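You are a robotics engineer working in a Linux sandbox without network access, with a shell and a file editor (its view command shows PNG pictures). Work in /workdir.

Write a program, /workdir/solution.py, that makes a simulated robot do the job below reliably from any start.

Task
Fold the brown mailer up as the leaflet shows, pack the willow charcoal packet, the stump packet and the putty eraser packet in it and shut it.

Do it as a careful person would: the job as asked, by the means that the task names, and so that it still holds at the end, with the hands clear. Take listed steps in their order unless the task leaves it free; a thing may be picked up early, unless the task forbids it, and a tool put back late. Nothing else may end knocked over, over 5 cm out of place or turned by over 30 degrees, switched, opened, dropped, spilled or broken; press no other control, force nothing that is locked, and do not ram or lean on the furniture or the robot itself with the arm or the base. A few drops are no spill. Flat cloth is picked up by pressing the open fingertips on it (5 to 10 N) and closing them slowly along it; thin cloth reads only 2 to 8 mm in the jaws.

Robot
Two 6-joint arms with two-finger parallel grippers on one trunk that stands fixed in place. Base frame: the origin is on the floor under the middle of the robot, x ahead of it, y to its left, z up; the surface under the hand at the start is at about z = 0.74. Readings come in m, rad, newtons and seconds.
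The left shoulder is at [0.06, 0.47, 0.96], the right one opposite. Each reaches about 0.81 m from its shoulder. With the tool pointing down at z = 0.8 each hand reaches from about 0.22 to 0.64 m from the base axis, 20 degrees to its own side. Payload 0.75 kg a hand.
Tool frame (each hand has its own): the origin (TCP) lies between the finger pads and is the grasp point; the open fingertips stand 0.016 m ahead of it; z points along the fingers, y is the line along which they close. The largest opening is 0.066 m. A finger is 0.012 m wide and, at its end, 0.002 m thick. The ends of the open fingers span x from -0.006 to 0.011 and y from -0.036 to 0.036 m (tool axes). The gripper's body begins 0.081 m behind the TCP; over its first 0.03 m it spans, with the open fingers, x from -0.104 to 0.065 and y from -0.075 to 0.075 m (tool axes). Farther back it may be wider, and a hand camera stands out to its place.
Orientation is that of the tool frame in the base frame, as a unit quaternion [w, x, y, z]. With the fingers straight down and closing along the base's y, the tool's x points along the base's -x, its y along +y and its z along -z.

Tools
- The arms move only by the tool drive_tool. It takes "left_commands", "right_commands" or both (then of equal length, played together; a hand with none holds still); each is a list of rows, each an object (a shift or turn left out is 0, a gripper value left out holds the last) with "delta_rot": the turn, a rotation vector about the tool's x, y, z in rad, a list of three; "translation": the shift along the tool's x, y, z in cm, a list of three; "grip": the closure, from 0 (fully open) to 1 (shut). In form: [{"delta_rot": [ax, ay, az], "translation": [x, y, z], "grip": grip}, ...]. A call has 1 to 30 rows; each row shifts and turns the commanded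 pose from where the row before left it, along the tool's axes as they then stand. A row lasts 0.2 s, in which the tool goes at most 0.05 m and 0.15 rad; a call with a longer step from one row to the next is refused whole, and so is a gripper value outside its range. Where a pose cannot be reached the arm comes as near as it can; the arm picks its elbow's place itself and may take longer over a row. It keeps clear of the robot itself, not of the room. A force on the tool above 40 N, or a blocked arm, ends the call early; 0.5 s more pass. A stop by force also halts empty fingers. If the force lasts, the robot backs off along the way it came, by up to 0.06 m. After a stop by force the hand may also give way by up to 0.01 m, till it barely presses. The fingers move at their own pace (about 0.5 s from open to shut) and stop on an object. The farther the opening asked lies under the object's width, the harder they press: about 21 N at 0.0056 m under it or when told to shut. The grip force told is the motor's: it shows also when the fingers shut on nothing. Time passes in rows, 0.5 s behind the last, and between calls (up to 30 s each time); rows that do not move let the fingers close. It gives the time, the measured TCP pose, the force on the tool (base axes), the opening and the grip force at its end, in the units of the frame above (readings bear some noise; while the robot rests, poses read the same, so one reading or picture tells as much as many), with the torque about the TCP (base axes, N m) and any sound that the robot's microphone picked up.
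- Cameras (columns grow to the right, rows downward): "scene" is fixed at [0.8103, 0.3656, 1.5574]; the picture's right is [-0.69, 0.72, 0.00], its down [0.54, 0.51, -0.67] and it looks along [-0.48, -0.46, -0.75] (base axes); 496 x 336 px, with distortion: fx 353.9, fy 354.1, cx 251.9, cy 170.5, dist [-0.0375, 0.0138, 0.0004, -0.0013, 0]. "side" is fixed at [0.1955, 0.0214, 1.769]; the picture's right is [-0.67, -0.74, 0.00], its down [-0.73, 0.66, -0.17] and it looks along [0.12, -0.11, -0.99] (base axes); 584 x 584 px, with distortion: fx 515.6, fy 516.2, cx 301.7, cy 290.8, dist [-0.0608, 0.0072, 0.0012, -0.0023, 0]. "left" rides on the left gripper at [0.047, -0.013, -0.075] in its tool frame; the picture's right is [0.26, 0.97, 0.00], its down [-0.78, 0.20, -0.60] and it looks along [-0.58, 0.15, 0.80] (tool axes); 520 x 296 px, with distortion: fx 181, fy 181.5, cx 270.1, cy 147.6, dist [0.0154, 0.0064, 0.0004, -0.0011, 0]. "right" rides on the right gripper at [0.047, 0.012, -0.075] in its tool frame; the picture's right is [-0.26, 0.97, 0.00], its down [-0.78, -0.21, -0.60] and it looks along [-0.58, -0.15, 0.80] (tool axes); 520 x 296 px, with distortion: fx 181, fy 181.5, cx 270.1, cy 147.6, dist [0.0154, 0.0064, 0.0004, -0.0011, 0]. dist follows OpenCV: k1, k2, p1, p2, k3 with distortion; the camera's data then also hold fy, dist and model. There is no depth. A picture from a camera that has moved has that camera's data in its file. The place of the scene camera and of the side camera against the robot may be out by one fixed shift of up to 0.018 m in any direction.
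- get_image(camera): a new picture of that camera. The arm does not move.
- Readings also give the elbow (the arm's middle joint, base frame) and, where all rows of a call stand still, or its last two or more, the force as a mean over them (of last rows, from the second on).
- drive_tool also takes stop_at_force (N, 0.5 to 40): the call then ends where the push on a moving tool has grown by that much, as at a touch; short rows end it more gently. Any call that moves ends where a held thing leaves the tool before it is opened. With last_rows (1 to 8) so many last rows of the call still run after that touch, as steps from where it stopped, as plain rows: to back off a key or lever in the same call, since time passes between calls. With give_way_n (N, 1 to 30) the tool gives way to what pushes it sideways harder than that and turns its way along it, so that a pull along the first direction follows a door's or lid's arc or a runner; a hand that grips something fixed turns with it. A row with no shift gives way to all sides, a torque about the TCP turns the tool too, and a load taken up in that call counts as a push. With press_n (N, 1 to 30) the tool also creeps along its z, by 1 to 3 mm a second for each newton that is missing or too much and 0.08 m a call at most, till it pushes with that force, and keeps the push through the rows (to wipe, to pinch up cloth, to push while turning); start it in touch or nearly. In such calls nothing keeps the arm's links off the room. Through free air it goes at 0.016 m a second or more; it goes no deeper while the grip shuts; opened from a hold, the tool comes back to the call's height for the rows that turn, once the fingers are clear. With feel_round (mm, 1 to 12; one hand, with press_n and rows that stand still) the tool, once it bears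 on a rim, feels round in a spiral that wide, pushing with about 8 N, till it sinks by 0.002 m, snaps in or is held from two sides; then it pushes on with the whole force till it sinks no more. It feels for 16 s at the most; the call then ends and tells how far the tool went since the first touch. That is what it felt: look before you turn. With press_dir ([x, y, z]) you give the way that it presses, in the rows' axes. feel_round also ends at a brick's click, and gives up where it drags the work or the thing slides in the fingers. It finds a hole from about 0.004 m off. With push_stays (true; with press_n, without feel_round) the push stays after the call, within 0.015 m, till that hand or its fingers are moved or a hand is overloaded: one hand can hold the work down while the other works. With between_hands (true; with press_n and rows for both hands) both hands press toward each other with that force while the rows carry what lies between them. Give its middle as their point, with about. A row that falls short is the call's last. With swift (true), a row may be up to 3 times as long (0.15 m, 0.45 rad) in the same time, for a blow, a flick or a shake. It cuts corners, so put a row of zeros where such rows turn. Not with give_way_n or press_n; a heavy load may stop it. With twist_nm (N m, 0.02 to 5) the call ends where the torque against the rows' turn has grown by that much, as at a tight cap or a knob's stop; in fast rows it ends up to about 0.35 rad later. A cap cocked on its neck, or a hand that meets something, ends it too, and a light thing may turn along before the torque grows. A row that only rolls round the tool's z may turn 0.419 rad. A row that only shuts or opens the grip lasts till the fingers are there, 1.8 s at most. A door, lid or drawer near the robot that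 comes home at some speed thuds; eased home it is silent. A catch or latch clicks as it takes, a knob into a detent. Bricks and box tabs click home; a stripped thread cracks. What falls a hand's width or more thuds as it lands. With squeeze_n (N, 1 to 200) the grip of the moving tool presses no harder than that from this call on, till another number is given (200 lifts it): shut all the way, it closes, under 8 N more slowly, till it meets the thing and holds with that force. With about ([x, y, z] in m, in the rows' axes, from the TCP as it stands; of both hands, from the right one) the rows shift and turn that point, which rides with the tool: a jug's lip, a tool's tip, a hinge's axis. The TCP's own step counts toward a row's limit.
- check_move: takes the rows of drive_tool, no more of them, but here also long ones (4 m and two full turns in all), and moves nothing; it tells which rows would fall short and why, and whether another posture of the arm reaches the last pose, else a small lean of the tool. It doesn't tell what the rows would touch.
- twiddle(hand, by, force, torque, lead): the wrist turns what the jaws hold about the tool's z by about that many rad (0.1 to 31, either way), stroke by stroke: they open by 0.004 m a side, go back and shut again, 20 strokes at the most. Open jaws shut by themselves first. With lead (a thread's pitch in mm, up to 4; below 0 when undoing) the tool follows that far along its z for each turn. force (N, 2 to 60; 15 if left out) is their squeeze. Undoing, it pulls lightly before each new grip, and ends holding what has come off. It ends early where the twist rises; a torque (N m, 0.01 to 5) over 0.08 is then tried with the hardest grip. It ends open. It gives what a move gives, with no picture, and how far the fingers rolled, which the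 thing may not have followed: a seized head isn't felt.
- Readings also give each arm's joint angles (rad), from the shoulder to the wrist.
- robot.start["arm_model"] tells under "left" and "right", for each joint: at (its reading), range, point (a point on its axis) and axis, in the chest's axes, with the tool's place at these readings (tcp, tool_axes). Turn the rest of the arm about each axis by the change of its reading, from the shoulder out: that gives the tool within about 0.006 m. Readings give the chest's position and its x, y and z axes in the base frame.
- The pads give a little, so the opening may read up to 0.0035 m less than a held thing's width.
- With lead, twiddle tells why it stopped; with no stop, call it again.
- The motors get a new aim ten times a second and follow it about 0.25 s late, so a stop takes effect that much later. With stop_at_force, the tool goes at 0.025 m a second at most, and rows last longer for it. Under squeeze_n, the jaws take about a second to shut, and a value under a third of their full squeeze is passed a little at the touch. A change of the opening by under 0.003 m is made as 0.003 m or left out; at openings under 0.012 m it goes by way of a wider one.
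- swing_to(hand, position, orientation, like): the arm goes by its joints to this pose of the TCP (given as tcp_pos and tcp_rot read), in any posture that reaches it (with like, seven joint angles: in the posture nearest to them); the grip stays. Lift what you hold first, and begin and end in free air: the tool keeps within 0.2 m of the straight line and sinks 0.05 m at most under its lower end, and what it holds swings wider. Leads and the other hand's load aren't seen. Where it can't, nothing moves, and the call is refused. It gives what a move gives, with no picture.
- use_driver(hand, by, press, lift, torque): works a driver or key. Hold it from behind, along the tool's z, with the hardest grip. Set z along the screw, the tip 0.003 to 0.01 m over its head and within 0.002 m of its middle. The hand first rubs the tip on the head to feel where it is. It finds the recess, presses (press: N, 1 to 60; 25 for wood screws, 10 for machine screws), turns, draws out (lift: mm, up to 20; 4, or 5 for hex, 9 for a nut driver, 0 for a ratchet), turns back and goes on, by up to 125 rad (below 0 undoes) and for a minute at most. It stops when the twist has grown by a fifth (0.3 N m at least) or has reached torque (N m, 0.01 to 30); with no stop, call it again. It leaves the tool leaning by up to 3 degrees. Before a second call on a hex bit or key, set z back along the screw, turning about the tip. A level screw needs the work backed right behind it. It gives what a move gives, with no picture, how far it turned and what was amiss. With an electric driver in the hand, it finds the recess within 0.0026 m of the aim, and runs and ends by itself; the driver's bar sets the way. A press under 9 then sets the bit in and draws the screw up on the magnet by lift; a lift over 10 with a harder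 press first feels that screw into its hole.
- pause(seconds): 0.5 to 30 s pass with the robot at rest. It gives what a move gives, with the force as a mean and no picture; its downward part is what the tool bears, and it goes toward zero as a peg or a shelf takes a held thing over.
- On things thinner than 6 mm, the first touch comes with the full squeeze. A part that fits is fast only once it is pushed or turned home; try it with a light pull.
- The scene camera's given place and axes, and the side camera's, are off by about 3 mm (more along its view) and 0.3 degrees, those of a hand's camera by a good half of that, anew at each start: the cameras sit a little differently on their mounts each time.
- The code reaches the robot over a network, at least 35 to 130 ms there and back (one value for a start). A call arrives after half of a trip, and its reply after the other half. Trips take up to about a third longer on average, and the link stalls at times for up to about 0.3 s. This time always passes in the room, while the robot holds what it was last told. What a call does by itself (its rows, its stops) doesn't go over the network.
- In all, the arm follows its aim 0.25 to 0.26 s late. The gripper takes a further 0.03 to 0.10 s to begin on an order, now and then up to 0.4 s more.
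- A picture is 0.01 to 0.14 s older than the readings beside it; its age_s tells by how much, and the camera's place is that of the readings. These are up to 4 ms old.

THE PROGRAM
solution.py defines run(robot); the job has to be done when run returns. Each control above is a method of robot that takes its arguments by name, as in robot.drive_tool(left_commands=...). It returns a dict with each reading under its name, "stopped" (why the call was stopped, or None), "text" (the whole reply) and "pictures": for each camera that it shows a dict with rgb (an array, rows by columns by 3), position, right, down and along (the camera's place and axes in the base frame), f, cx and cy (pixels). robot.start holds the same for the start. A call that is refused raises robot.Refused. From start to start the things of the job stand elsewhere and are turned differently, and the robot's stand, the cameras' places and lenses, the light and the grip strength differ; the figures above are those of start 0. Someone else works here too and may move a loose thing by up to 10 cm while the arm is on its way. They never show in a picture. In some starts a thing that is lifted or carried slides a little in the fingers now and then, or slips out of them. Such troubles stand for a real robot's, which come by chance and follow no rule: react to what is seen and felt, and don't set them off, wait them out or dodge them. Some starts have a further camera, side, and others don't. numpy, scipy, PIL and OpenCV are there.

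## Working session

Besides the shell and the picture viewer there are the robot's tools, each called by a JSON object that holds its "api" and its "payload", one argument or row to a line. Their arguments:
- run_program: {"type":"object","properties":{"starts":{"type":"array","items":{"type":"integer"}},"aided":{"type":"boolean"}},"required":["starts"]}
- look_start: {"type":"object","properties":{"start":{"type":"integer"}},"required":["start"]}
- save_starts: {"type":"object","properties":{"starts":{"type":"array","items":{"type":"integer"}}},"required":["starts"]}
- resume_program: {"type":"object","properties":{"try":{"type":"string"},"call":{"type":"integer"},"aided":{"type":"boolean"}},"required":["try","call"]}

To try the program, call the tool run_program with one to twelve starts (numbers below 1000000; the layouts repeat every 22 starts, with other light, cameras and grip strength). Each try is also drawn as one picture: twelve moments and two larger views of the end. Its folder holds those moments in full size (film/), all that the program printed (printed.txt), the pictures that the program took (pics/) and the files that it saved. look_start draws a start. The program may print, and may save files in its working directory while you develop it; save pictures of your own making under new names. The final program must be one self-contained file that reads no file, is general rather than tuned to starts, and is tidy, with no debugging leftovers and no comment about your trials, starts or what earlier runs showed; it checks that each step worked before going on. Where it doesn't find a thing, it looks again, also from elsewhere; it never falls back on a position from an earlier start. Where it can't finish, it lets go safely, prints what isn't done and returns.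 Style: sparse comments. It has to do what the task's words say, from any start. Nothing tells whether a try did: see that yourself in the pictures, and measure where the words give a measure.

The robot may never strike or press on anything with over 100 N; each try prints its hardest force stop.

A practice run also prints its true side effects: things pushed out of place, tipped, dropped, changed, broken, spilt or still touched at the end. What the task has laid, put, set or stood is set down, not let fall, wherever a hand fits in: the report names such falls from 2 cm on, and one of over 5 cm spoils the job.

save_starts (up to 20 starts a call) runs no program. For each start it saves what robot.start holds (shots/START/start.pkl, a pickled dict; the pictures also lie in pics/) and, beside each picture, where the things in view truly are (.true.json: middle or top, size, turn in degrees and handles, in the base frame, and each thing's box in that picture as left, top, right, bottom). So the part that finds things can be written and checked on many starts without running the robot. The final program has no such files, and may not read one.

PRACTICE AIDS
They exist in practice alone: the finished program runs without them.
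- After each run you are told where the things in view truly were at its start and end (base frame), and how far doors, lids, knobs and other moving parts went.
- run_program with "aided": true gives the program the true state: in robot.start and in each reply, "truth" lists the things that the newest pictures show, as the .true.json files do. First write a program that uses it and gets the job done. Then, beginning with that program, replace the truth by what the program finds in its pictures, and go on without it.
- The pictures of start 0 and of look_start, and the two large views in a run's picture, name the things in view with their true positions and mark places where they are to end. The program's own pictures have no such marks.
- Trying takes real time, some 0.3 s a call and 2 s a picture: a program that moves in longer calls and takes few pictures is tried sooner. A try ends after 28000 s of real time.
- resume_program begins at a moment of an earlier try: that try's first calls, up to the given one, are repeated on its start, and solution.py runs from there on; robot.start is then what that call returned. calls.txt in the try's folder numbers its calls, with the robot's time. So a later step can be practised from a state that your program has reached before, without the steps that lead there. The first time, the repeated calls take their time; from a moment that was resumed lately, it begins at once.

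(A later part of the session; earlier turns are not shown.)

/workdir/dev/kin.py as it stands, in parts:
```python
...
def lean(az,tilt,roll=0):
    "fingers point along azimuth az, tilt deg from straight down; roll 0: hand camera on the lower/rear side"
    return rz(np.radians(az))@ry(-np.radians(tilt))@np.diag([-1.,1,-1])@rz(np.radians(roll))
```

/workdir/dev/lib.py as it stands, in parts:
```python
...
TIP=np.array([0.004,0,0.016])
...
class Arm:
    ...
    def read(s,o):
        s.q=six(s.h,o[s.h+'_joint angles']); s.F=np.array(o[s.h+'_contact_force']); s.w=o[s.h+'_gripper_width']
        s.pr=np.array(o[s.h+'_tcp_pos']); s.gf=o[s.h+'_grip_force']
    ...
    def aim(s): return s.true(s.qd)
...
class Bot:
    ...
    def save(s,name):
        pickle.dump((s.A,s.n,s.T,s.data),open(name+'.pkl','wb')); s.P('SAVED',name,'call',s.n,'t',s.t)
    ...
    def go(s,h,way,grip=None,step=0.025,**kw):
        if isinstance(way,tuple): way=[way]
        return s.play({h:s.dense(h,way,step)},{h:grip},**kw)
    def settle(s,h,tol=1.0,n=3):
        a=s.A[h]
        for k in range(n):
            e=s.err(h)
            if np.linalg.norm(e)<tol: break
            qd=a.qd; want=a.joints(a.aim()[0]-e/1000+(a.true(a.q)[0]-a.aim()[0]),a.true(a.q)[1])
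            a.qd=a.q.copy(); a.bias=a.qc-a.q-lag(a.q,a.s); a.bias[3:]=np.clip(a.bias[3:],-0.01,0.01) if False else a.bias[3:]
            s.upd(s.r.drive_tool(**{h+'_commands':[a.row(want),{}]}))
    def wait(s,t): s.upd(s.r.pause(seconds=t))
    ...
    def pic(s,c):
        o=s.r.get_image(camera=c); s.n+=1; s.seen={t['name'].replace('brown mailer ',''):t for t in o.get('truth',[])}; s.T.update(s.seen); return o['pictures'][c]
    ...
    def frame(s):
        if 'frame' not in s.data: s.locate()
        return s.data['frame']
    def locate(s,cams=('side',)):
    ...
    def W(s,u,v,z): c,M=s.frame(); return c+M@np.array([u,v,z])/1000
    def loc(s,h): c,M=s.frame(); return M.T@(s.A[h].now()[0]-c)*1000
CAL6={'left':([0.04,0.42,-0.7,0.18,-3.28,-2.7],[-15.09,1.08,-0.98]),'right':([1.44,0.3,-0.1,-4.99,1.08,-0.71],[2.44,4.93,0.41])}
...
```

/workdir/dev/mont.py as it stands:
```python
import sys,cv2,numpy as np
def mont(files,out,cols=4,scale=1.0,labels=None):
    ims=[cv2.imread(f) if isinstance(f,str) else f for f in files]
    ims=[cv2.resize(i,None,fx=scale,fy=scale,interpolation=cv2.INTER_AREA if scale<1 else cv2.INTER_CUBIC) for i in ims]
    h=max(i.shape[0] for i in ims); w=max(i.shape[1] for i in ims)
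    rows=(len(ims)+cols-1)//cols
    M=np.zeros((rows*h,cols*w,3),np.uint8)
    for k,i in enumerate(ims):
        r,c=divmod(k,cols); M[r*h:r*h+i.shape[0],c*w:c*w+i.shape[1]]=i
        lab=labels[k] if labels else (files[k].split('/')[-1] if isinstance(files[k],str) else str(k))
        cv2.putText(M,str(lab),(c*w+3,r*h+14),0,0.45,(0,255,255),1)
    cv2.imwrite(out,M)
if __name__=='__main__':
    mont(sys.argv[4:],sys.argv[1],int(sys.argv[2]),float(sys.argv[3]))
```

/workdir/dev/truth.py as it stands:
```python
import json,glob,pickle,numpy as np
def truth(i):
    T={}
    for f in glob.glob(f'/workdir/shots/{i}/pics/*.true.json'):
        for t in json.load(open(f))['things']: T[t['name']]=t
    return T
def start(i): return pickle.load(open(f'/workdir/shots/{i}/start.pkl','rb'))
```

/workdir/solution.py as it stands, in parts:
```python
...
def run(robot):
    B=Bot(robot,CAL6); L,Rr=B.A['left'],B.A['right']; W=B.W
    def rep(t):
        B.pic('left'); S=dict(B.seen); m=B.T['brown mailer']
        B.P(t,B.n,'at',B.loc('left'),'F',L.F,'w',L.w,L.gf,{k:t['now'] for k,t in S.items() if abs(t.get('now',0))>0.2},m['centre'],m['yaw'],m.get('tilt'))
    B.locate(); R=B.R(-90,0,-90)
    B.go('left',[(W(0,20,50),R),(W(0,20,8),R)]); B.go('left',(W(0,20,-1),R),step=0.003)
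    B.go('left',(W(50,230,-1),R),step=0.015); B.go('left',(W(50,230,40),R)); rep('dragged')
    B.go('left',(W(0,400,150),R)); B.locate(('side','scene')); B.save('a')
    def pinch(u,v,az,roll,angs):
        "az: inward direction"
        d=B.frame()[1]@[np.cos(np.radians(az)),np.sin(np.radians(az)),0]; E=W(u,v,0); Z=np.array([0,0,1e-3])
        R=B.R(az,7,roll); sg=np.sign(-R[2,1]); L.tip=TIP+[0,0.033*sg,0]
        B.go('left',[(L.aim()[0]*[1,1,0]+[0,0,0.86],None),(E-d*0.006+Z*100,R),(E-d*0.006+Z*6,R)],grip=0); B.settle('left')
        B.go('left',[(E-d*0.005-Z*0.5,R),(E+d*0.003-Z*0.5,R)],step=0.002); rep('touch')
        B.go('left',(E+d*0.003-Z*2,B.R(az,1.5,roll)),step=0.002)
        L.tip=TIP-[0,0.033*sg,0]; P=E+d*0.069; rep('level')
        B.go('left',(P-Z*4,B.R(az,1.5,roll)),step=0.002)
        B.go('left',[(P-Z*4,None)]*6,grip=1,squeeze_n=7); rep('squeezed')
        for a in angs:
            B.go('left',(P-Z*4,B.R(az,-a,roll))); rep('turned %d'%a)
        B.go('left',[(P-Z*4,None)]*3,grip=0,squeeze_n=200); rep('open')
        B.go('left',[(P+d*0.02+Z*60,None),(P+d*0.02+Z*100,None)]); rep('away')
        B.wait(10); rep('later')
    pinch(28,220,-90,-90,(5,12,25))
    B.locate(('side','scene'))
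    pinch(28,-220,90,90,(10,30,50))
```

{"api": "run_program", "payload": {
  "starts": [6],
  "aided": true
}}

```text
start 6: the program crashed; ended at 50 s after 48 calls; force stops 0; side effects: none; picture: runs/016_start6/film.png
truly, at the start (base frame, m): brown mailer middle [0.311, 0.045, 0.741], turned -90.0 degrees; willow charcoal packet middle [0.506, -0.397, 0.766], turned -151.0 degrees; brown mailer inside top [0.315, 0.045, 0.743], turned -90.0 degrees; stump packet middle [0.464, -0.323, 0.766], turned -151.0 degrees; putty eraser packet middle [0.422, -0.249, 0.766], turned -151.0 degrees; brown mailer front wall middle [0.229, 0.045, 0.741], turned to 0.0 degrees (shut 90.0, open 0.0); brown mailer right front ear middle [0.23, -0.063, 0.741], turned to -0.0 degrees (shut 90.0, open 0.0); brown mailer right outer wall middle [0.311, -0.075, 0.741], turned to -0.0 degrees (shut 90.0, open 0.0); brown mailer right wall top middle [0.311, -0.11, 0.741], turned to -0.0 degrees (shut 90.0, open 0.0); brown mailer back wall middle [0.395, 0.044, 0.741], turned to -0.0 degrees (shut 90.0, open 0.0); brown mailer right back ear middle [0.393, -0.063, 0.741], turned to 0.0 degrees (shut 90.0, open 0.0); brown mailer right inner wall middle [0.311, -0.144, 0.741], turned to -0.0 degrees (shut 90.0, open 0.0); brown mailer left front ear middle [0.23, 0.152, 0.741], turned to -0.0 degrees (shut 90.0, open 0.0); brown mailer left outer wall middle [0.311, 0.165, 0.741], turned to -0.0 degrees (shut 90.0, open 0.0); brown mailer left back ear middle [0.393, 0.152, 0.741], turned to 0.0 degrees (shut 90.0, open 0.0); brown mailer lid middle [0.476, 0.044, 0.741], turned to -0.0 degrees (shut 90.0, open 0.0)
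truly, at the end (base frame, m): brown mailer middle [0.319, 0.116, 0.742], turned -99.0 degrees; willow charcoal packet middle [0.506, -0.397, 0.766], turned -151.0 degrees; brown mailer inside top [0.323, 0.115, 0.743], turned -99.0 degrees; stump packet middle [0.464, -0.323, 0.766], turned -151.0 degrees; putty eraser packet middle [0.422, -0.249, 0.766], turned -151.0 degrees; brown mailer left wall top middle [0.342, 0.269, 0.741], turned to -0.0 degrees (shut 90.0, open 0.0); brown mailer left inner wall middle [0.347, 0.302, 0.742], turned to 1.5 degrees (shut 90.0, open 0.0); brown mailer left outer wall middle [0.337, 0.234, 0.742], turned to -0.0 degrees (shut 90.0, open 0.0); brown mailer left back ear middle [0.416, 0.21, 0.742], turned to 0.0 degrees (shut 90.0, open 0.0); brown mailer left front ear middle [0.255, 0.234, 0.742], turned to 0.0 degrees (shut 90.0, open 0.0); brown mailer left lid wing middle [0.497, 0.19, 0.742], turned to 0.0 degrees (shut 90.0, open 0.0); brown mailer back wall middle [0.401, 0.103, 0.742], turned to -0.0 degrees (shut 90.0, open 0.0); brown mailer front wall middle [0.237, 0.128, 0.742], turned to 0.0 degrees (shut 90.0, open 0.0); brown mailer lid middle [0.482, 0.091, 0.742], turned to 0.0 degrees (shut 90.0, open 0.0); goods board middle [0.464, -0.323, 0.749], turned -151.0 degrees; brown mailer tuck flap middle [0.558, 0.079, 0.742], turned to -0.0 degrees (shut 90.0, open 0.0)
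truly, parts that move: brown mailer front wall turns from 90 (shut) to 0 (open) degrees: 0 at the start, 0 to 0 on the way, 0 at the end; brown mailer right front ear turns from 90 (shut) to 0 (open) degrees: -0 at the start, -0 to -0 on the way, -0 at the end; brown mailer right outer wall turns from 90 (shut) to 0 (open) degrees: -0 at the start, -0 to -0 on the way, 0 at the end; brown mailer right wall top turns from 90 (shut) to 0 (open) degrees: -0 at the start, -0 to -0 on the way, -0 at the end; brown mailer back wall turns from 90 (shut) to 0 (open) degrees: -0 at the start, -0 to -0 on the way, -0 at the end; brown mailer right back ear turns from 90 (shut) to 0 (open) degrees: 0 at the start, 0 to 0 on the way, 0 at the end; brown mailer right inner wall turns from 90 (shut) to 0 (open) degrees: -0 at the start, -0 to -0 on the way, 0 at the end; brown mailer left front ear turns from 90 (shut) to 0 (open) degrees: -0 at the start, -0 to -0 on the way, 0 at the end
Traceback (most recent call last):
  File "solution.py", line 29, in run
    pinch(28,-220,90,90,(10,30,50))
    ~~~~~^^^^^^^^^^^^^^^^^^^^^^^^^^
  File "solution.py", line 16, in pinch
    B.go('left',[(L.aim()[0]*[1,1,0]+[0,0,0.86],None),(E-d*0.006+Z*100,R),(E-d*0.006+Z*6,R)],grip=0); B.settle('left')
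    ~~~~^^^^^^^^^^^^^^^^^^^^^^^^^^^^^^^^^^^^^^^^^^^^^^^^^^^^^^^^^^^^^^^^^^^^^^^^^^^^^^^^^^^^^^^^^^^^
  File "/workdir/dev/lib.py", line 90, in go
    return s.play({h:s.dense(h,way,step)},{h:grip},**kw)
           ~~~~~~^^^^^^^^^^^^^^^^^^^^^^^^^^^^^^^^^^^^^^^
  File "/workdir/dev/lib.py", line 68, in play
    Q={h:[s.A[h].joints(*P[min(i,len(P)-1)]) for i in range(n)] for h,P in paths.items()}
          ~~~~~~~~~~~~~^^^^^^^^^^^^^^^^^^^^^
  File "/workdir/dev/lib.py", line 31, in joints
    if abs(q[5])>3.0 or abs(q[3])>3.0 or q[4]>2.15 or q[1]>1.2 or np.linalg.norm(fk(s.h,q)[0]-fk(s.h,q)[1][:,2]*L3-SH[s.h])>0.598: raise ValueError(f'{s.h} joint limit {q} at {p}')
                                                                                                                                   ^^^^^^^^^^^^^^^^^^^^^^^^^^^^^^^^^^^^^^^^^^^^^^^^^
ValueError: left joint limit [-1.1  1.   0.5  0.1  1.8 -0.9] at [ 0.3 -0.   0.8]
```

```bash
cd /workdir && cat runs/016_start6/log.txt
```

```text
frame [311.3  44.6 740. ] -0.16 7 0.0005
dragged 12 at [ 49.6 229.5  40.8] F [-0.9  0.1 -8.4] w 0.0659 0.1 {} [0.318, 0.122, 0.742] -98.0 0
frame [318.4 121.6 740. ] -8.32 10 0.0005
SAVED a call 16 t 16.2
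touch 21 at [ 27.5 218.9  -0.6] F [-9.9  5.2  3.8] w 0.0659 0.1 {} [0.318, 0.12, 0.742] -98.0 0
level 24 at [ 29.  152.9   1.9] F [-9.2  6.6  9.6] w 0.0659 0.0 {} [0.318, 0.119, 0.742] -98.0 0
squeezed 29 at [ 32.  151.2   2. ] F [-6.5  5.4 18.1] w 0.0655 8.4 {} [0.319, 0.118, 0.742] -99.0 0
turned 5 32 at [ 32.4 151.6   2.3] F [-8.6  6.8 13.7] w 0.0644 6.4 {'left inner wall': 5.5, 'left wall top': 1.6} [0.319, 0.118, 0.742] -99.0 0
turned 12 35 at [ 32.4 151.4   2.4] F [-8.4  7.3 13.9] w 0.0644 5.1 {'left inner wall': 9.4, 'left wall top': 4.9} [0.319, 0.118, 0.742] -99.0 0
turned 25 38 at [ 32.8 151.5   2.7] F [-3.3  4.5 11.4] w 0.0616 4.2 {'left inner wall': 17.0, 'left wall top': 10.2} [0.319, 0.117, 0.742] -99.0 0
open 41 at [ 32.8 152.5   3. ] F [-5.1  5.6 12.3] w 0.0651 0.0 {'left inner wall': 1.5} [0.319, 0.116, 0.742] -99.0 0
away 44 at [ 28.6 129.2 100.1] F [ 0.3  0.7 -8.1] w 0.0659 0.0 {'left inner wall': 1.5} [0.319, 0.116, 0.742] -99.0 0
later 46 at [ 30.  127.9 103.2] F [ 3.  -3.6 -4.3] w 0.0659 0.1 {'left inner wall': 1.5} [0.319, 0.116, 0.742] -99.0 0
frame [319.1 115.7 740. ] -8.61 11 0.0005
```

```bash
cd /workdir && python3 - <<'E'
s=open('solution.py').read()
s=s.replace("B=Bot(robot,CAL6);","B=Bot(robot,CAL6,'/workdir/runs/016_start6/a.pkl');")
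i=s.index("    B.locate(); R="); j=s.index("    def pinch")
s=s[:i]+s[j:]
s=s[:s.index("    pinch(28,220")]+"    pinch(28,220,-90,-90,(20,40,60))\n    B.save('a')\n"
open('solution.py','w').write(s)
E
python3 dev/dry.py 6
```

```text
dry ok
```

{"api": "resume_program", "payload": {
  "try": "runs/016_start6",
  "call": 16,
  "aided": true
}}

```text
start 6: the program ran to its end; ended at 53 s after 32 calls; force stops 0; side effects: mailer left roll is still touched; picture: runs/017_start6/film.png
truly, at the start (base frame, m): brown mailer middle [0.311, 0.045, 0.741], turned -90.0 degrees; willow charcoal packet middle [0.506, -0.397, 0.766], turned -151.0 degrees; brown mailer inside top [0.315, 0.045, 0.743], turned -90.0 degrees; stump packet middle [0.464, -0.323, 0.766], turned -151.0 degrees; putty eraser packet middle [0.422, -0.249, 0.766], turned -151.0 degrees; brown mailer front wall middle [0.229, 0.045, 0.741], turned to 0.0 degrees (shut 90.0, open 0.0); brown mailer right front ear middle [0.23, -0.063, 0.741], turned to -0.0 degrees (shut 90.0, open 0.0); brown mailer right outer wall middle [0.311, -0.075, 0.741], turned to -0.0 degrees (shut 90.0, open 0.0); brown mailer right wall top middle [0.311, -0.11, 0.741], turned to -0.0 degrees (shut 90.0, open 0.0); brown mailer back wall middle [0.395, 0.044, 0.741], turned to -0.0 degrees (shut 90.0, open 0.0); brown mailer right back ear middle [0.393, -0.063, 0.741], turned to 0.0 degrees (shut 90.0, open 0.0); brown mailer right inner wall middle [0.311, -0.144, 0.741], turned to -0.0 degrees (shut 90.0, open 0.0); brown mailer left front ear middle [0.23, 0.152, 0.741], turned to -0.0 degrees (shut 90.0, open 0.0); brown mailer left outer wall middle [0.311, 0.165, 0.741], turned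 to -0.0 degrees (shut 90.0, open 0.0); brown mailer left back ear middle [0.393, 0.152, 0.741], turned to 0.0 degrees (shut 90.0, open 0.0); brown mailer lid middle [0.476, 0.044, 0.741], turned to -0.0 degrees (shut 90.0, open 0.0)
truly, at the end (base frame, m): brown mailer middle [0.316, 0.096, 0.801], turned -98.0 degrees; willow charcoal packet middle [0.506, -0.397, 0.766], turned -151.0 degrees; brown mailer inside top [0.32, 0.095, 0.802], turned -98.0 degrees; stump packet middle [0.464, -0.323, 0.766], turned -151.0 degrees; putty eraser packet middle [0.422, -0.249, 0.766], turned -151.0 degrees; brown mailer left inner wall middle [0.34, 0.274, 0.857], turned to 25.7 degrees (shut 90.0, open 0.0); brown mailer left wall top middle [0.336, 0.245, 0.84], turned to -6.6 degrees (shut 90.0, open 0.0); brown mailer left outer wall middle [0.331, 0.211, 0.832], turned to -2.9 degrees (shut 90.0, open 0.0); brown mailer left back ear middle [0.41, 0.187, 0.832], turned to 0.0 degrees (shut 90.0, open 0.0); brown mailer left front ear middle [0.249, 0.21, 0.829], turned to 0.0 degrees (shut 90.0, open 0.0); brown mailer left lid wing middle [0.492, 0.169, 0.831], turned to 0.0 degrees (shut 90.0, open 0.0); brown mailer back wall middle [0.398, 0.085, 0.802], turned to -0.6 degrees (shut 90.0, open 0.0); brown mailer front wall middle [0.234, 0.108, 0.799], turned to 0.0 degrees (shut 90.0, open 0.0); brown mailer lid middle [0.479, 0.074, 0.803], turned to -0.0 degrees (shut 90.0, open 0.0); brown mailer tuck flap middle [0.556, 0.063, 0.804], turned to -0.0 degrees (shut 90.0, open 0.0); goods board middle [0.464, -0.323, 0.749], turned -151.0 degrees
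truly, parts that move: brown mailer front wall turns from 90 (shut) to 0 (open) degrees: 0 at the start, 0 to 0 on the way, 0 at the end; brown mailer right front ear turns from 90 (shut) to 0 (open) degrees: -0 at the start, -0 to -0 on the way, -0 at the end; brown mailer right outer wall turns from 90 (shut) to 0 (open) degrees: -0 at the start, -0 to -0 on the way, 0 at the end; brown mailer right wall top turns from 90 (shut) to 0 (open) degrees: -0 at the start, -0 to -0 on the way, -0 at the end; brown mailer back wall turns from 90 (shut) to 0 (open) degrees: -0 at the start, -0.6 to -0 on the way, -0.6 at the end; brown mailer right back ear turns from 90 (shut) to 0 (open) degrees: 0 at the start, 0 to 0 on the way, 0 at the end; brown mailer right inner wall turns from 90 (shut) to 0 (open) degrees: -0 at the start, -0 to -0 on the way, 0 at the end; brown mailer left front ear turns from 90 (shut) to 0 (open) degrees: -0 at the start, -0 to -0 on the way, 0 at the end
```

```bash
cd /workdir && cat runs/017_start6/log.txt; python3 dev/mont.py v/a.png 3 1 runs/017_start6/pics/0[1-9]*left.png
```

```text
touch 23 at [ 27.8 219.2  -0.5] F [-8.6  4.6  5.7] w 0.0659 0.0 {} [0.318, 0.12, 0.742] -98.0 0
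level 26 at [ 29.8 153.1   2.1] F [-10.9   6.9  11.8] w 0.0659 0.1 {} [0.318, 0.12, 0.742] -98.0 0
squeezed 31 at [ 32.  151.8   2. ] F [-7.8  6.2 18.1] w 0.0655 8.7 {} [0.319, 0.119, 0.742] -99.0 0
turned 20 34 at [ 32.9 151.3   2.6] F [-9.4  6.6 13.4] w 0.0644 4.6 {'left inner wall': 13.6, 'left wall top': 9.1} [0.319, 0.119, 0.742] -99.0 0
turned 40 37 at [ 32.9 150.6   2.3] F [-7.6  8.  14.7] w 0.0628 5.9 {'left inner wall': 36.0, 'left wall top': 8.6} [0.319, 0.119, 0.742] -99.0 0
turned 60 40 at [ 32.9 151.2   1.7] F [-5.5  8.8 12.7] w 0.0562 6.8 {'left inner wall': 57.3, 'left wall top': 4.6} [0.319, 0.115, 0.742] -99.0 0
open 43 at [ 33.  152.3   3. ] F [ 0.2  1.1 11.6] w 0.0644 0.1 {'left inner wall': 25.7, 'left wall top': -0.5} [0.319, 0.115, 0.742] -99.0 0
away 46 at [ 29.6 129.5  99.8] F [ 2.4 -1.8 -8.4] w 0.0659 0.1 {'left inner wall': 25.7, 'left wall top': -7.4, 'left outer wall': -2.9, 'back wall': -0.6} [0.315, 0.097, 0.799] -98.0 16
later 48 at [ 30.6 128.7 103. ] F [ 2.2 -2.5 -5.6] w 0.0659 0.1 {'left inner wall': 25.7, 'left wall top': -6.6, 'left outer wall': -2.9, 'back wall': -0.6} [0.316, 0.096, 0.801] -98.0 16
SAVED a call 48 t 52.8
```

View /workdir/v/a.png

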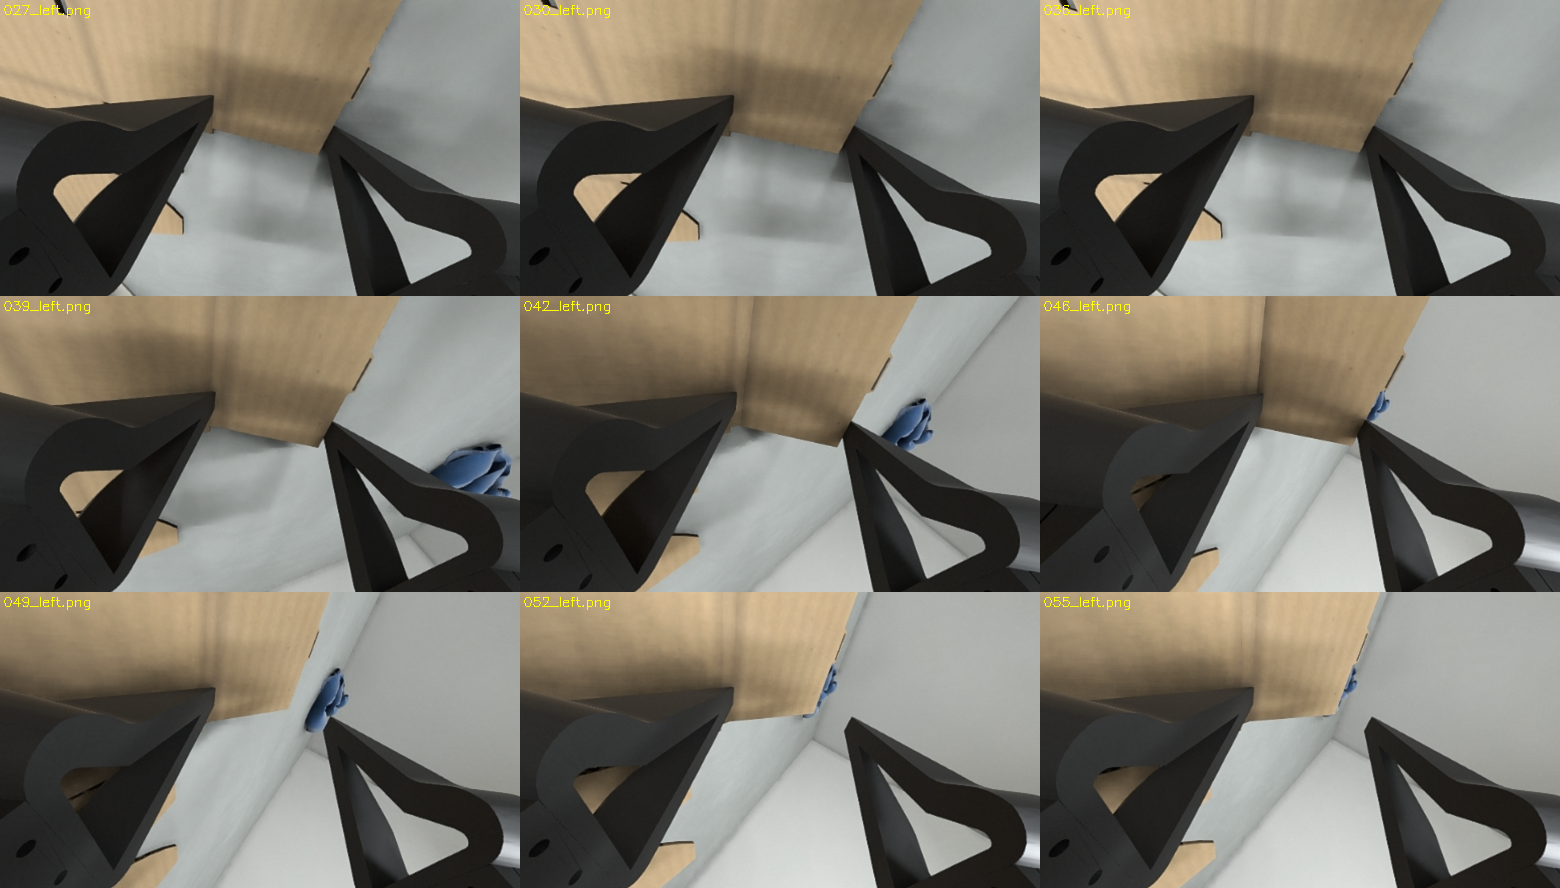

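```bash
cd /workdir
cat > solution.py <<'E'
import sys; sys.path.insert(0,'/workdir/dev')
from lib import *
def run(robot):
    B=Bot(robot,CAL6,'/workdir/runs/016_start6/a.pkl'); L,Rr=B.A['left'],B.A['right']; W=B.W; B.check=False
    def rep(t):
        B.pic('left'); S=dict(B.seen); m=B.T['brown mailer']
        B.P(t,B.n,'t',B.t,'at',B.loc('left'),'F',L.F,'w',L.w,L.gf,{k:t['now'] for k,t in S.items() if abs(t.get('now',0))>0.2},m['centre'],m['yaw'],m.get('tilt'))
    u,v,az,roll=28,220,-90,-90
    d=B.frame()[1]@[np.cos(np.radians(az)),np.sin(np.radians(az)),0]; E=W(u,v,0); Z=np.array([0,0,1e-3])
    R=B.R(az,7,roll); sg=np.sign(-R[2,1]); L.tip=TIP+[0,0.033*sg,0]
    B.go('left',[(L.aim()[0]*[1,1,0]+[0,0,0.86],None),(E-d*0.006+Z*100,R),(E-d*0.006+Z*6,R)],grip=0); B.settle('left')
    B.go('left',[(E-d*0.005-Z*0.5,R),(E+d*0.002-Z*0.5,R)],step=0.002)
    B.go('left',(E+d*0.002-Z*2,B.R(az,1.5,roll)),step=0.002)
    L.tip=TIP-[0,0.033*sg,0]; P=E+d*0.067
    B.go('left',(P-Z*3,B.R(az,1.5,roll)),step=0.002)
    B.go('left',[(P-Z*3,None)]*6,grip=1,squeeze_n=7); rep('squeezed')
    B.go('left',(P-Z*3,B.R(az,-50,roll))); rep('turned')
    B.go('left',[(P-Z*3,None)]*3,grip=0,squeeze_n=200); rep('open')
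    B.go('left',[(P+Z*3,None),(P+Z*3,B.R(az,-25,roll)),(P+Z*10-d*0.006,B.R(az,-10,roll))]); rep('up')
    B.locate(('left',)); B.save('a')
    P=W(u,159,0)
    B.go('left',[(P+Z*8,B.R(az,-3,roll)),(P-Z*2,None)],step=0.004); rep('down')
    B.go('left',[(P-Z*2,None)]*6,grip=1,squeeze_n=7); rep('squeezed')
    B.go('left',(P-Z*2,B.R(az,-50,roll))); rep('turned')
    B.go('left',[(P-Z*2,None)]*3,grip=0,squeeze_n=200); rep('open')
    B.go('left',[(P+Z*3,None),(P+Z*10-d*0.006,B.R(az,-10,roll))]); rep('up')
    B.locate(('left',)); B.save('b')
E
python3 dev/dry.py 6
```

```text
dry ok
```

{"api": "resume_program", "payload": {
  "try": "runs/016_start6",
  "call": 16,
  "aided": true
}}

```text
start 6: the program ran to its end; ended at 48 s after 24 calls; force stops 0; side effects: none; picture: runs/018_start6/film.png
truly, at the start (base frame, m): brown mailer middle [0.311, 0.045, 0.741], turned -90.0 degrees; willow charcoal packet middle [0.506, -0.397, 0.766], turned -151.0 degrees; brown mailer inside top [0.315, 0.045, 0.743], turned -90.0 degrees; stump packet middle [0.464, -0.323, 0.766], turned -151.0 degrees; putty eraser packet middle [0.422, -0.249, 0.766], turned -151.0 degrees; brown mailer front wall middle [0.229, 0.045, 0.741], turned to 0.0 degrees (shut 90.0, open 0.0); brown mailer right front ear middle [0.23, -0.063, 0.741], turned to -0.0 degrees (shut 90.0, open 0.0); brown mailer right outer wall middle [0.311, -0.075, 0.741], turned to -0.0 degrees (shut 90.0, open 0.0); brown mailer right wall top middle [0.311, -0.11, 0.741], turned to -0.0 degrees (shut 90.0, open 0.0); brown mailer back wall middle [0.395, 0.044, 0.741], turned to -0.0 degrees (shut 90.0, open 0.0); brown mailer right back ear middle [0.393, -0.063, 0.741], turned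 to 0.0 degrees (shut 90.0, open 0.0); brown mailer right inner wall middle [0.311, -0.144, 0.741], turned to -0.0 degrees (shut 90.0, open 0.0); brown mailer left front ear middle [0.23, 0.152, 0.741], turned to -0.0 degrees (shut 90.0, open 0.0); brown mailer left outer wall middle [0.311, 0.165, 0.741], turned to -0.0 degrees (shut 90.0, open 0.0); brown mailer left back ear middle [0.393, 0.152, 0.741], turned to 0.0 degrees (shut 90.0, open 0.0); brown mailer lid middle [0.476, 0.044, 0.741], turned to -0.0 degrees (shut 90.0, open 0.0)
truly, at the end (base frame, m): brown mailer middle [0.319, 0.118, 0.742], turned -98.0 degrees; willow charcoal packet middle [0.506, -0.397, 0.766], turned -151.0 degrees; brown mailer inside top [0.323, 0.118, 0.743], turned -98.0 degrees; stump packet middle [0.464, -0.323, 0.766], turned -151.0 degrees; putty eraser packet middle [0.422, -0.249, 0.766], turned -151.0 degrees; brown mailer left inner wall middle [0.345, 0.302, 0.755], turned to 26.4 degrees (shut 90.0, open 0.0); brown mailer left wall top middle [0.341, 0.272, 0.742], turned to -0.1 degrees (shut 90.0, open 0.0); brown mailer left outer wall middle [0.336, 0.237, 0.742], turned to 0.0 degrees (shut 90.0, open 0.0); brown mailer left back ear middle [0.415, 0.213, 0.742], turned to 0.0 degrees (shut 90.0, open 0.0); brown mailer left front ear middle [0.253, 0.237, 0.742], turned to 0.0 degrees (shut 90.0, open 0.0); brown mailer left lid wing middle [0.496, 0.194, 0.742], turned to 0.0 degrees (shut 90.0, open 0.0); brown mailer back wall middle [0.401, 0.106, 0.742], turned to -0.0 degrees (shut 90.0, open 0.0); brown mailer front wall middle [0.237, 0.13, 0.742], turned to 0.0 degrees (shut 90.0, open 0.0); brown mailer lid middle [0.481, 0.095, 0.742], turned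 to 0.0 degrees (shut 90.0, open 0.0); goods board middle [0.464, -0.323, 0.749], turned -151.0 degrees; brown mailer tuck flap middle [0.558, 0.084, 0.742], turned to 0.0 degrees (shut 90.0, open 0.0)
truly, parts that move: brown mailer front wall turns from 90 (shut) to 0 (open) degrees: 0 at the start, 0 to 0 on the way, 0 at the end; brown mailer right front ear turns from 90 (shut) to 0 (open) degrees: -0 at the start, -0 to -0 on the way, -0 at the end; brown mailer right outer wall turns from 90 (shut) to 0 (open) degrees: -0 at the start, -0 to -0 on the way, -0 at the end; brown mailer right wall top turns from 90 (shut) to 0 (open) degrees: -0 at the start, -0 to -0 on the way, -0 at the end; brown mailer back wall turns from 90 (shut) to 0 (open) degrees: -0 at the start, -0 to -0 on the way, -0 at the end; brown mailer right back ear turns from 90 (shut) to 0 (open) degrees: 0 at the start, 0 to 0 on the way, 0 at the end; brown mailer right inner wall turns from 90 (shut) to 0 (open) degrees: -0 at the start, -0 to -0 on the way, 0 at the end; brown mailer left front ear turns from 90 (shut) to 0 (open) degrees: -0 at the start, -0 to -0 on the way, 0 at the end
```

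```bash
cd /workdir && cat runs/018_start6/log.txt
```

```text
squeezed 22 t 30.3 at [ 29.5 153.7   1.8] F [-6.3  3.4 18. ] w 0.0655 8.6 {} [0.318, 0.12, 0.742] -98.0 0
turned 24 t 33.3 at [ 31.1 154.7   1.9] F [-6.8  9.3 11.4] w 0.0562 5.6 {'left inner wall': 46.1, 'left wall top': 5.5} [0.319, 0.118, 0.742] -98.0 0
open 26 t 34.8 at [ 31.3 155.5   3. ] F [-7.1  8.1 13.1] w 0.0644 0.0 {'left inner wall': 18.8, 'left wall top': -0.3} [0.319, 0.118, 0.742] -98.0 0
up 28 t 37.4 at [ 29.8 158.7  11.7] F [ 9.9 -6.2 -6.1] w 0.0659 0.1 {'left inner wall': 18.8} [0.318, 0.117, 0.742] -98.0 0
frame [318.2 117.1 740. ] -8.19 11 0.0005
SAVED a call 29 t 37.4
down 31 t 39.2 at [ 29.1 160.1   2. ] F [-4.3  1.1 14.3] w 0.0659 0.0 {'left inner wall': 18.8} [0.318, 0.117, 0.742] -98.0 0
squeezed 33 t 41.9 at [ 29.1 158.    2.2] F [-5.5  0.9 14.7] w 0.0569 7.8 {'left inner wall': 18.9, 'left wall top': -0.4} [0.319, 0.119, 0.742] -98.0 0
turned 35 t 44.4 at [ 29.7 157.3   0.9] F [-7.9  8.6  9.6] w 0.0542 5.2 {'left inner wall': 60.0, 'left wall top': 6.3} [0.319, 0.119, 0.742] -98.0 0
open 37 t 46.0 at [ 30.  159.5   3.1] F [-7.7  8.9 13.6] w 0.0644 0.0 {'left inner wall': 26.4} [0.319, 0.119, 0.742] -98.0 0
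up 39 t 48.2 at [ 30.5 165.1  11.6] F [10.  -6.6 -7.6] w 0.0659 0.1 {'left inner wall': 26.4} [0.319, 0.118, 0.742] -98.0 0
frame [318.6 118.4 740. ] -8.25 11 0.0007
SAVED b call 40 t 48.2
```

```bash
cd /workdir && cat > solution.py <<'E'
import sys; sys.path.insert(0,'/workdir/dev')
from lib import *
def run(robot):
    B=Bot(robot,CAL6,'/workdir/runs/018_start6/b.pkl'); L,Rr=B.A['left'],B.A['right']; W=B.W; B.check=False
    def rep(t):
        B.pic('left'); S=dict(B.seen); m=B.T['brown mailer']
        B.P(t,B.n,'t',B.t,'at',B.loc('left'),'F',L.F,'w',L.w,L.gf,{k:t['now'] for k,t in S.items() if abs(t.get('now',0))>0.2},m['centre'],m['yaw'],m.get('tilt'))
    u,az,roll=15,-90,-90
    L.tip=TIP.copy()
    B.go('left',[(W(u,195,45),B.R(az,0,roll)),(W(u,200,45),B.R(az,35,roll)),(W(u,182,24),None)],step=0.01); rep('straddle')
    B.go('left',[(W(u,182,24),None)]*4,grip=1); rep('closed')
    def arc(a0,a1,rho=25):
        return [(W(u,158.1+rho*np.cos(np.radians(a)),1.4+rho*np.sin(np.radians(a))),B.R(az,90-a,roll)) for a in np.linspace(a0,a1,int(abs(a1-a0)/5)+1)]
    B.go('left',arc(55,90)); rep('90'); B.save('a')
    B.go('left',[(L.aim()[0],None)]*3,grip=0); rep('open')
    B.go('left',[(L.aim()[0],None)]*4,grip=1); rep('90')
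    B.wait(20); rep('90')
    B.go('left',[(L.aim()[0],None)]*3,grip=0); rep('open')
    B.go('left',[(L.aim()[0],None)]*4,grip=1); rep('90')
    B.go('left',arc(90,125)); rep('125')
    B.go('left',[(L.aim()[0],None)]*3,grip=0); rep('open')
    B.go('left',arc(120,90,40)); rep('back')
E
python3 dev/dry.py 6
```

```text
dry ok
```

{"api": "resume_program", "payload": {
  "try": "runs/018_start6",
  "call": 40,
  "aided": true
}}

```text
start 6: the program ran to its end; ended at 90 s after 22 calls; force stops 1, the hardest at 40 N; side effects: none; picture: runs/019_start6/film.png
truly, at the start (base frame, m): brown mailer middle [0.311, 0.045, 0.741], turned -90.0 degrees; willow charcoal packet middle [0.506, -0.397, 0.766], turned -151.0 degrees; brown mailer inside top [0.315, 0.045, 0.743], turned -90.0 degrees; stump packet middle [0.464, -0.323, 0.766], turned -151.0 degrees; putty eraser packet middle [0.422, -0.249, 0.766], turned -151.0 degrees; brown mailer front wall middle [0.229, 0.045, 0.741], turned to 0.0 degrees (shut 90.0, open 0.0); brown mailer right front ear middle [0.23, -0.063, 0.741], turned to -0.0 degrees (shut 90.0, open 0.0); brown mailer right outer wall middle [0.311, -0.075, 0.741], turned to -0.0 degrees (shut 90.0, open 0.0); brown mailer right wall top middle [0.311, -0.11, 0.741], turned to -0.0 degrees (shut 90.0, open 0.0); brown mailer back wall middle [0.395, 0.044, 0.741], turned to -0.0 degrees (shut 90.0, open 0.0); brown mailer right back ear middle [0.393, -0.063, 0.741], turned to 0.0 degrees (shut 90.0, open 0.0); brown mailer right inner wall middle [0.311, -0.144, 0.741], turned to -0.0 degrees (shut 90.0, open 0.0); brown mailer left front ear middle [0.23, 0.152, 0.741], turned to -0.0 degrees (shut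 90.0, open 0.0); brown mailer left outer wall middle [0.311, 0.165, 0.741], turned to -0.0 degrees (shut 90.0, open 0.0); brown mailer left back ear middle [0.393, 0.152, 0.741], turned to 0.0 degrees (shut 90.0, open 0.0); brown mailer lid middle [0.476, 0.044, 0.741], turned to -0.0 degrees (shut 90.0, open 0.0)
truly, at the end (base frame, m): brown mailer middle [0.32, 0.099, 0.742], turned -96.0 degrees; willow charcoal packet middle [0.506, -0.397, 0.766], turned -151.0 degrees; brown mailer inside top [0.324, 0.098, 0.743], turned -96.0 degrees; stump packet middle [0.464, -0.323, 0.766], turned -151.0 degrees; putty eraser packet middle [0.422, -0.249, 0.766], turned -151.0 degrees; brown mailer left inner wall middle [0.34, 0.273, 0.767], turned to 54.8 degrees (shut 90.0, open 0.0); brown mailer left wall top middle [0.338, 0.252, 0.742], turned to 0.8 degrees (shut 90.0, open 0.0); brown mailer left outer wall middle [0.334, 0.218, 0.742], turned to -0.0 degrees (shut 90.0, open 0.0); brown mailer left back ear middle [0.413, 0.196, 0.742], turned to 0.1 degrees (shut 90.0, open 0.0); brown mailer left front ear middle [0.251, 0.215, 0.742], turned to 0.1 degrees (shut 90.0, open 0.0); brown mailer left lid wing middle [0.495, 0.179, 0.742], turned to 0.1 degrees (shut 90.0, open 0.0); brown mailer back wall middle [0.403, 0.089, 0.742], turned to -0.0 degrees (shut 90.0, open 0.0); brown mailer front wall middle [0.238, 0.108, 0.742], turned to 0.1 degrees (shut 90.0, open 0.0); brown mailer lid middle [0.483, 0.08, 0.742], turned to 0.0 degrees (shut 90.0, open 0.0); goods board middle [0.464, -0.323, 0.749], turned -151.0 degrees; brown mailer tuck flap middle [0.561, 0.071, 0.742], turned to 0.0 degrees (shut 90.0, open 0.0)
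truly, parts that move: brown mailer front wall turns from 90 (shut) to 0 (open) degrees: 0 at the start, 0 to 0.1 on the way, 0.1 at the end; brown mailer right front ear turns from 90 (shut) to 0 (open) degrees: -0 at the start, -0 to -0 on the way, -0 at the end; brown mailer right outer wall turns from 90 (shut) to 0 (open) degrees: -0 at the start, -0 to -0 on the way, -0 at the end; brown mailer right wall top turns from 90 (shut) to 0 (open) degrees: -0 at the start, -0 to -0 on the way, -0 at the end; brown mailer back wall turns from 90 (shut) to 0 (open) degrees: -0 at the start, -0 to -0 on the way, -0 at the end; brown mailer right back ear turns from 90 (shut) to 0 (open) degrees: 0 at the start, 0 to 0.1 on the way, 0.1 at the end; brown mailer right inner wall turns from 90 (shut) to 0 (open) degrees: -0 at the start, -0 to -0 on the way, 0 at the end; brown mailer left front ear turns from 90 (shut) to 0 (open) degrees: -0 at the start, -0 to 0.1 on the way, 0.1 at the end
```

```bash
cd /workdir && cat runs/019_start6/log.txt; python3 dev/mont.py v/a.png 3 0.8 $(ls runs/019_start6/pics/*left.png | tail -11)
```

```text
straddle 42 t 51.9 at [ 14.6 184.8  22.5] F [-5.5  1.9  5.7] w 0.0659 0.1 {'left inner wall': 26.4} [0.319, 0.118, 0.742] -98.0 0
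closed 44 t 53.8 at [ 16.2 179.2  27.2] F [-6.2  0.2 12.9] w 0.0031 32.8 {'left inner wall': 46.4, 'left outer wall': -0.4} [0.32, 0.111, 0.742] -98.0 0
90 46 t 56.0 at [ 19.8 151.6  38.2] F [-13.4   6.5  24.6] w 0.002 33.8 {'left inner wall': 88.4, 'left wall top': -0.3} [0.323, 0.107, 0.742] -97.0 0
SAVED a call 46 t 56.0
open 48 t 57.8 at [ 17.6 159.2  27.3] F [-5.8  3.3  2.6] w 0.0659 0.1 {'left inner wall': 41.9, 'left wall top': 1.2, 'left outer wall': 0.8} [0.323, 0.103, 0.742] -97.0 0
90 50 t 59.7 at [ 20.4 155.9  32.6] F [-6.8  3.7 13. ] w 0.0129 32.6 {'left inner wall': 54.5, 'left wall top': -0.7} [0.318, 0.085, 0.742] -98.0 0
90 52 t 80.4 at [ 21.1 154.4  33.8] F [-5.4  2.8 17.2] w 0.0117 32.6 {'left inner wall': 56.9, 'left wall top': -0.7} [0.317, 0.086, 0.742] -98.0 0
open 54 t 82.1 at [ 19.  157.6  28.1] F [-3.5  1.7  3.1] w 0.0655 0.1 {'left inner wall': 41.8, 'left wall top': -0.7} [0.317, 0.086, 0.742] -98.0 0
90 56 t 84.0 at [ 19.3 157.6  28.8] F [-1.2 -0.2  8.2] w 0.0152 33.3 {'left inner wall': 44.6, 'left wall top': -0.4} [0.316, 0.08, 0.742] -98.0 0
  call 57 ['stopped in row 8 (left hand): the force on the tool passed its limit at 40 N (the readings are from after the stop); the commanded pose is now the measured one']
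  RESYNC left 57 [  5.4 -10.   23. ] [-9.8  2.3 -0.1]
125 58 t 86.2 at [ 21.7 134.6  44.8] F [ 6.  -8.7  2.6] w 0.002 32.8 {'left inner wall': 112.8, 'left wall top': 2.8} [0.322, 0.114, 0.742] -98.0 0
open 60 t 88.0 at [ 21.  139.6  42.7] F [ 5.3 -5.4 -0.1] w 0.0659 0.2 {'left inner wall': 65.5, 'left wall top': 1.9, 'left outer wall': 1.0} [0.321, 0.103, 0.742] -98.0 0
back 62 t 90.0 at [ 13.5 164.9  42.1] F [10.3 -6.  -5.4] w 0.0655 0.1 {'left inner wall': 54.8, 'left wall top': 0.8} [0.32, 0.099, 0.742] -96.0 0
```

View /workdir/v/a.png

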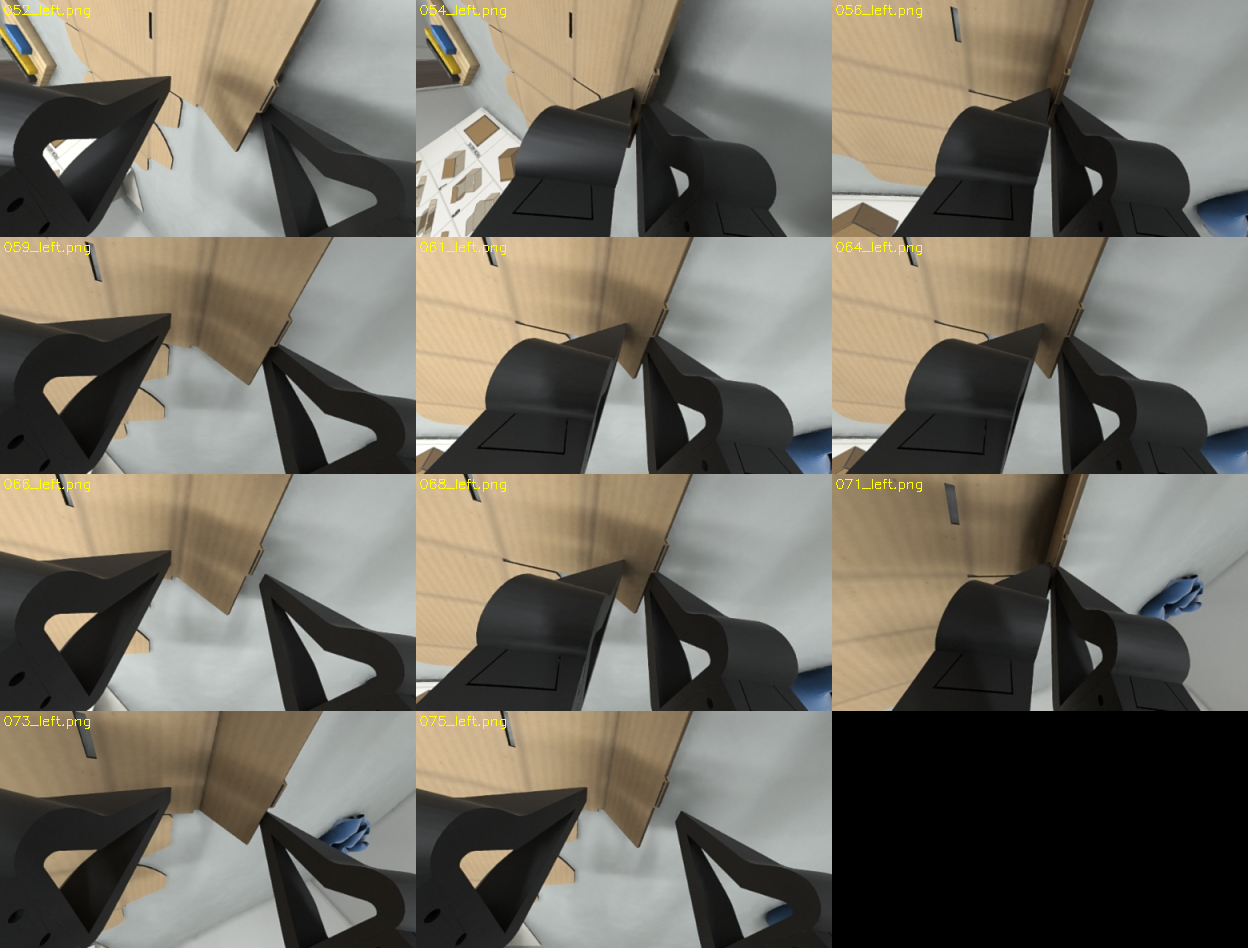

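```bash
cd /workdir
cat > solution.py <<'E'
import sys; sys.path.insert(0,'/workdir/dev')
from lib import *
def run(robot):
    B=Bot(robot,CAL6,'/workdir/runs/019_start6/a.pkl'); L,Rr=B.A['left'],B.A['right']; W=B.W; B.check=False
    def rep(t):
        B.pic('left'); S=dict(B.seen); m=B.T['brown mailer']
        B.P(t,B.n,'t',B.t,'at',B.loc('left'),'F',L.F,'w',L.w,L.gf,{k:t['now'] for k,t in S.items() if abs(t.get('now',0))>0.2},m['centre'],m['yaw'],m.get('tilt'))
    u,az,roll=15,-90,-90
    B.go('left',(W(u,150,36),None)); rep('90')
    B.wait(30); B.wait(30); rep('90')
    B.go('left',[(L.aim()[0],None)]*3,grip=0); rep('open')
    B.go('left',[(W(u,170,90),None),(W(u,250,90),B.R(az,30,roll))],grip=0); B.locate(('side','left'))
    R=lean(75,45,0); B.check=True
    B.go('right',[(W(0,-30,80),R),(W(0,-30,14),R)],grip=1); B.settle('right')
    B.go('right',(W(0,-30,-2),R),step=0.003); B.locate(('left',)); B.save('a')
    def arc(a0,a1,rho=48):
        return [(W(u,158.1+rho*np.cos(np.radians(a))+3*np.sin(np.radians(a)),1.4+rho*np.sin(np.radians(a))-3*np.cos(np.radians(a))),B.R(az,np.interp(a,[50,140],[50,10]),roll)) for a in np.linspace(a0,a1,int(abs(a1-a0)/6)+1)]
    for a in (135,155,175):
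        B.go('left',[(W(u,225,15),B.R(az,50,roll))],grip=1)
        B.go('left',arc(25,a)); rep(a)
        B.go('left',arc(a,50)); rep('back')
E
python3 dev/dry.py 6
```

```text
dry ok
```

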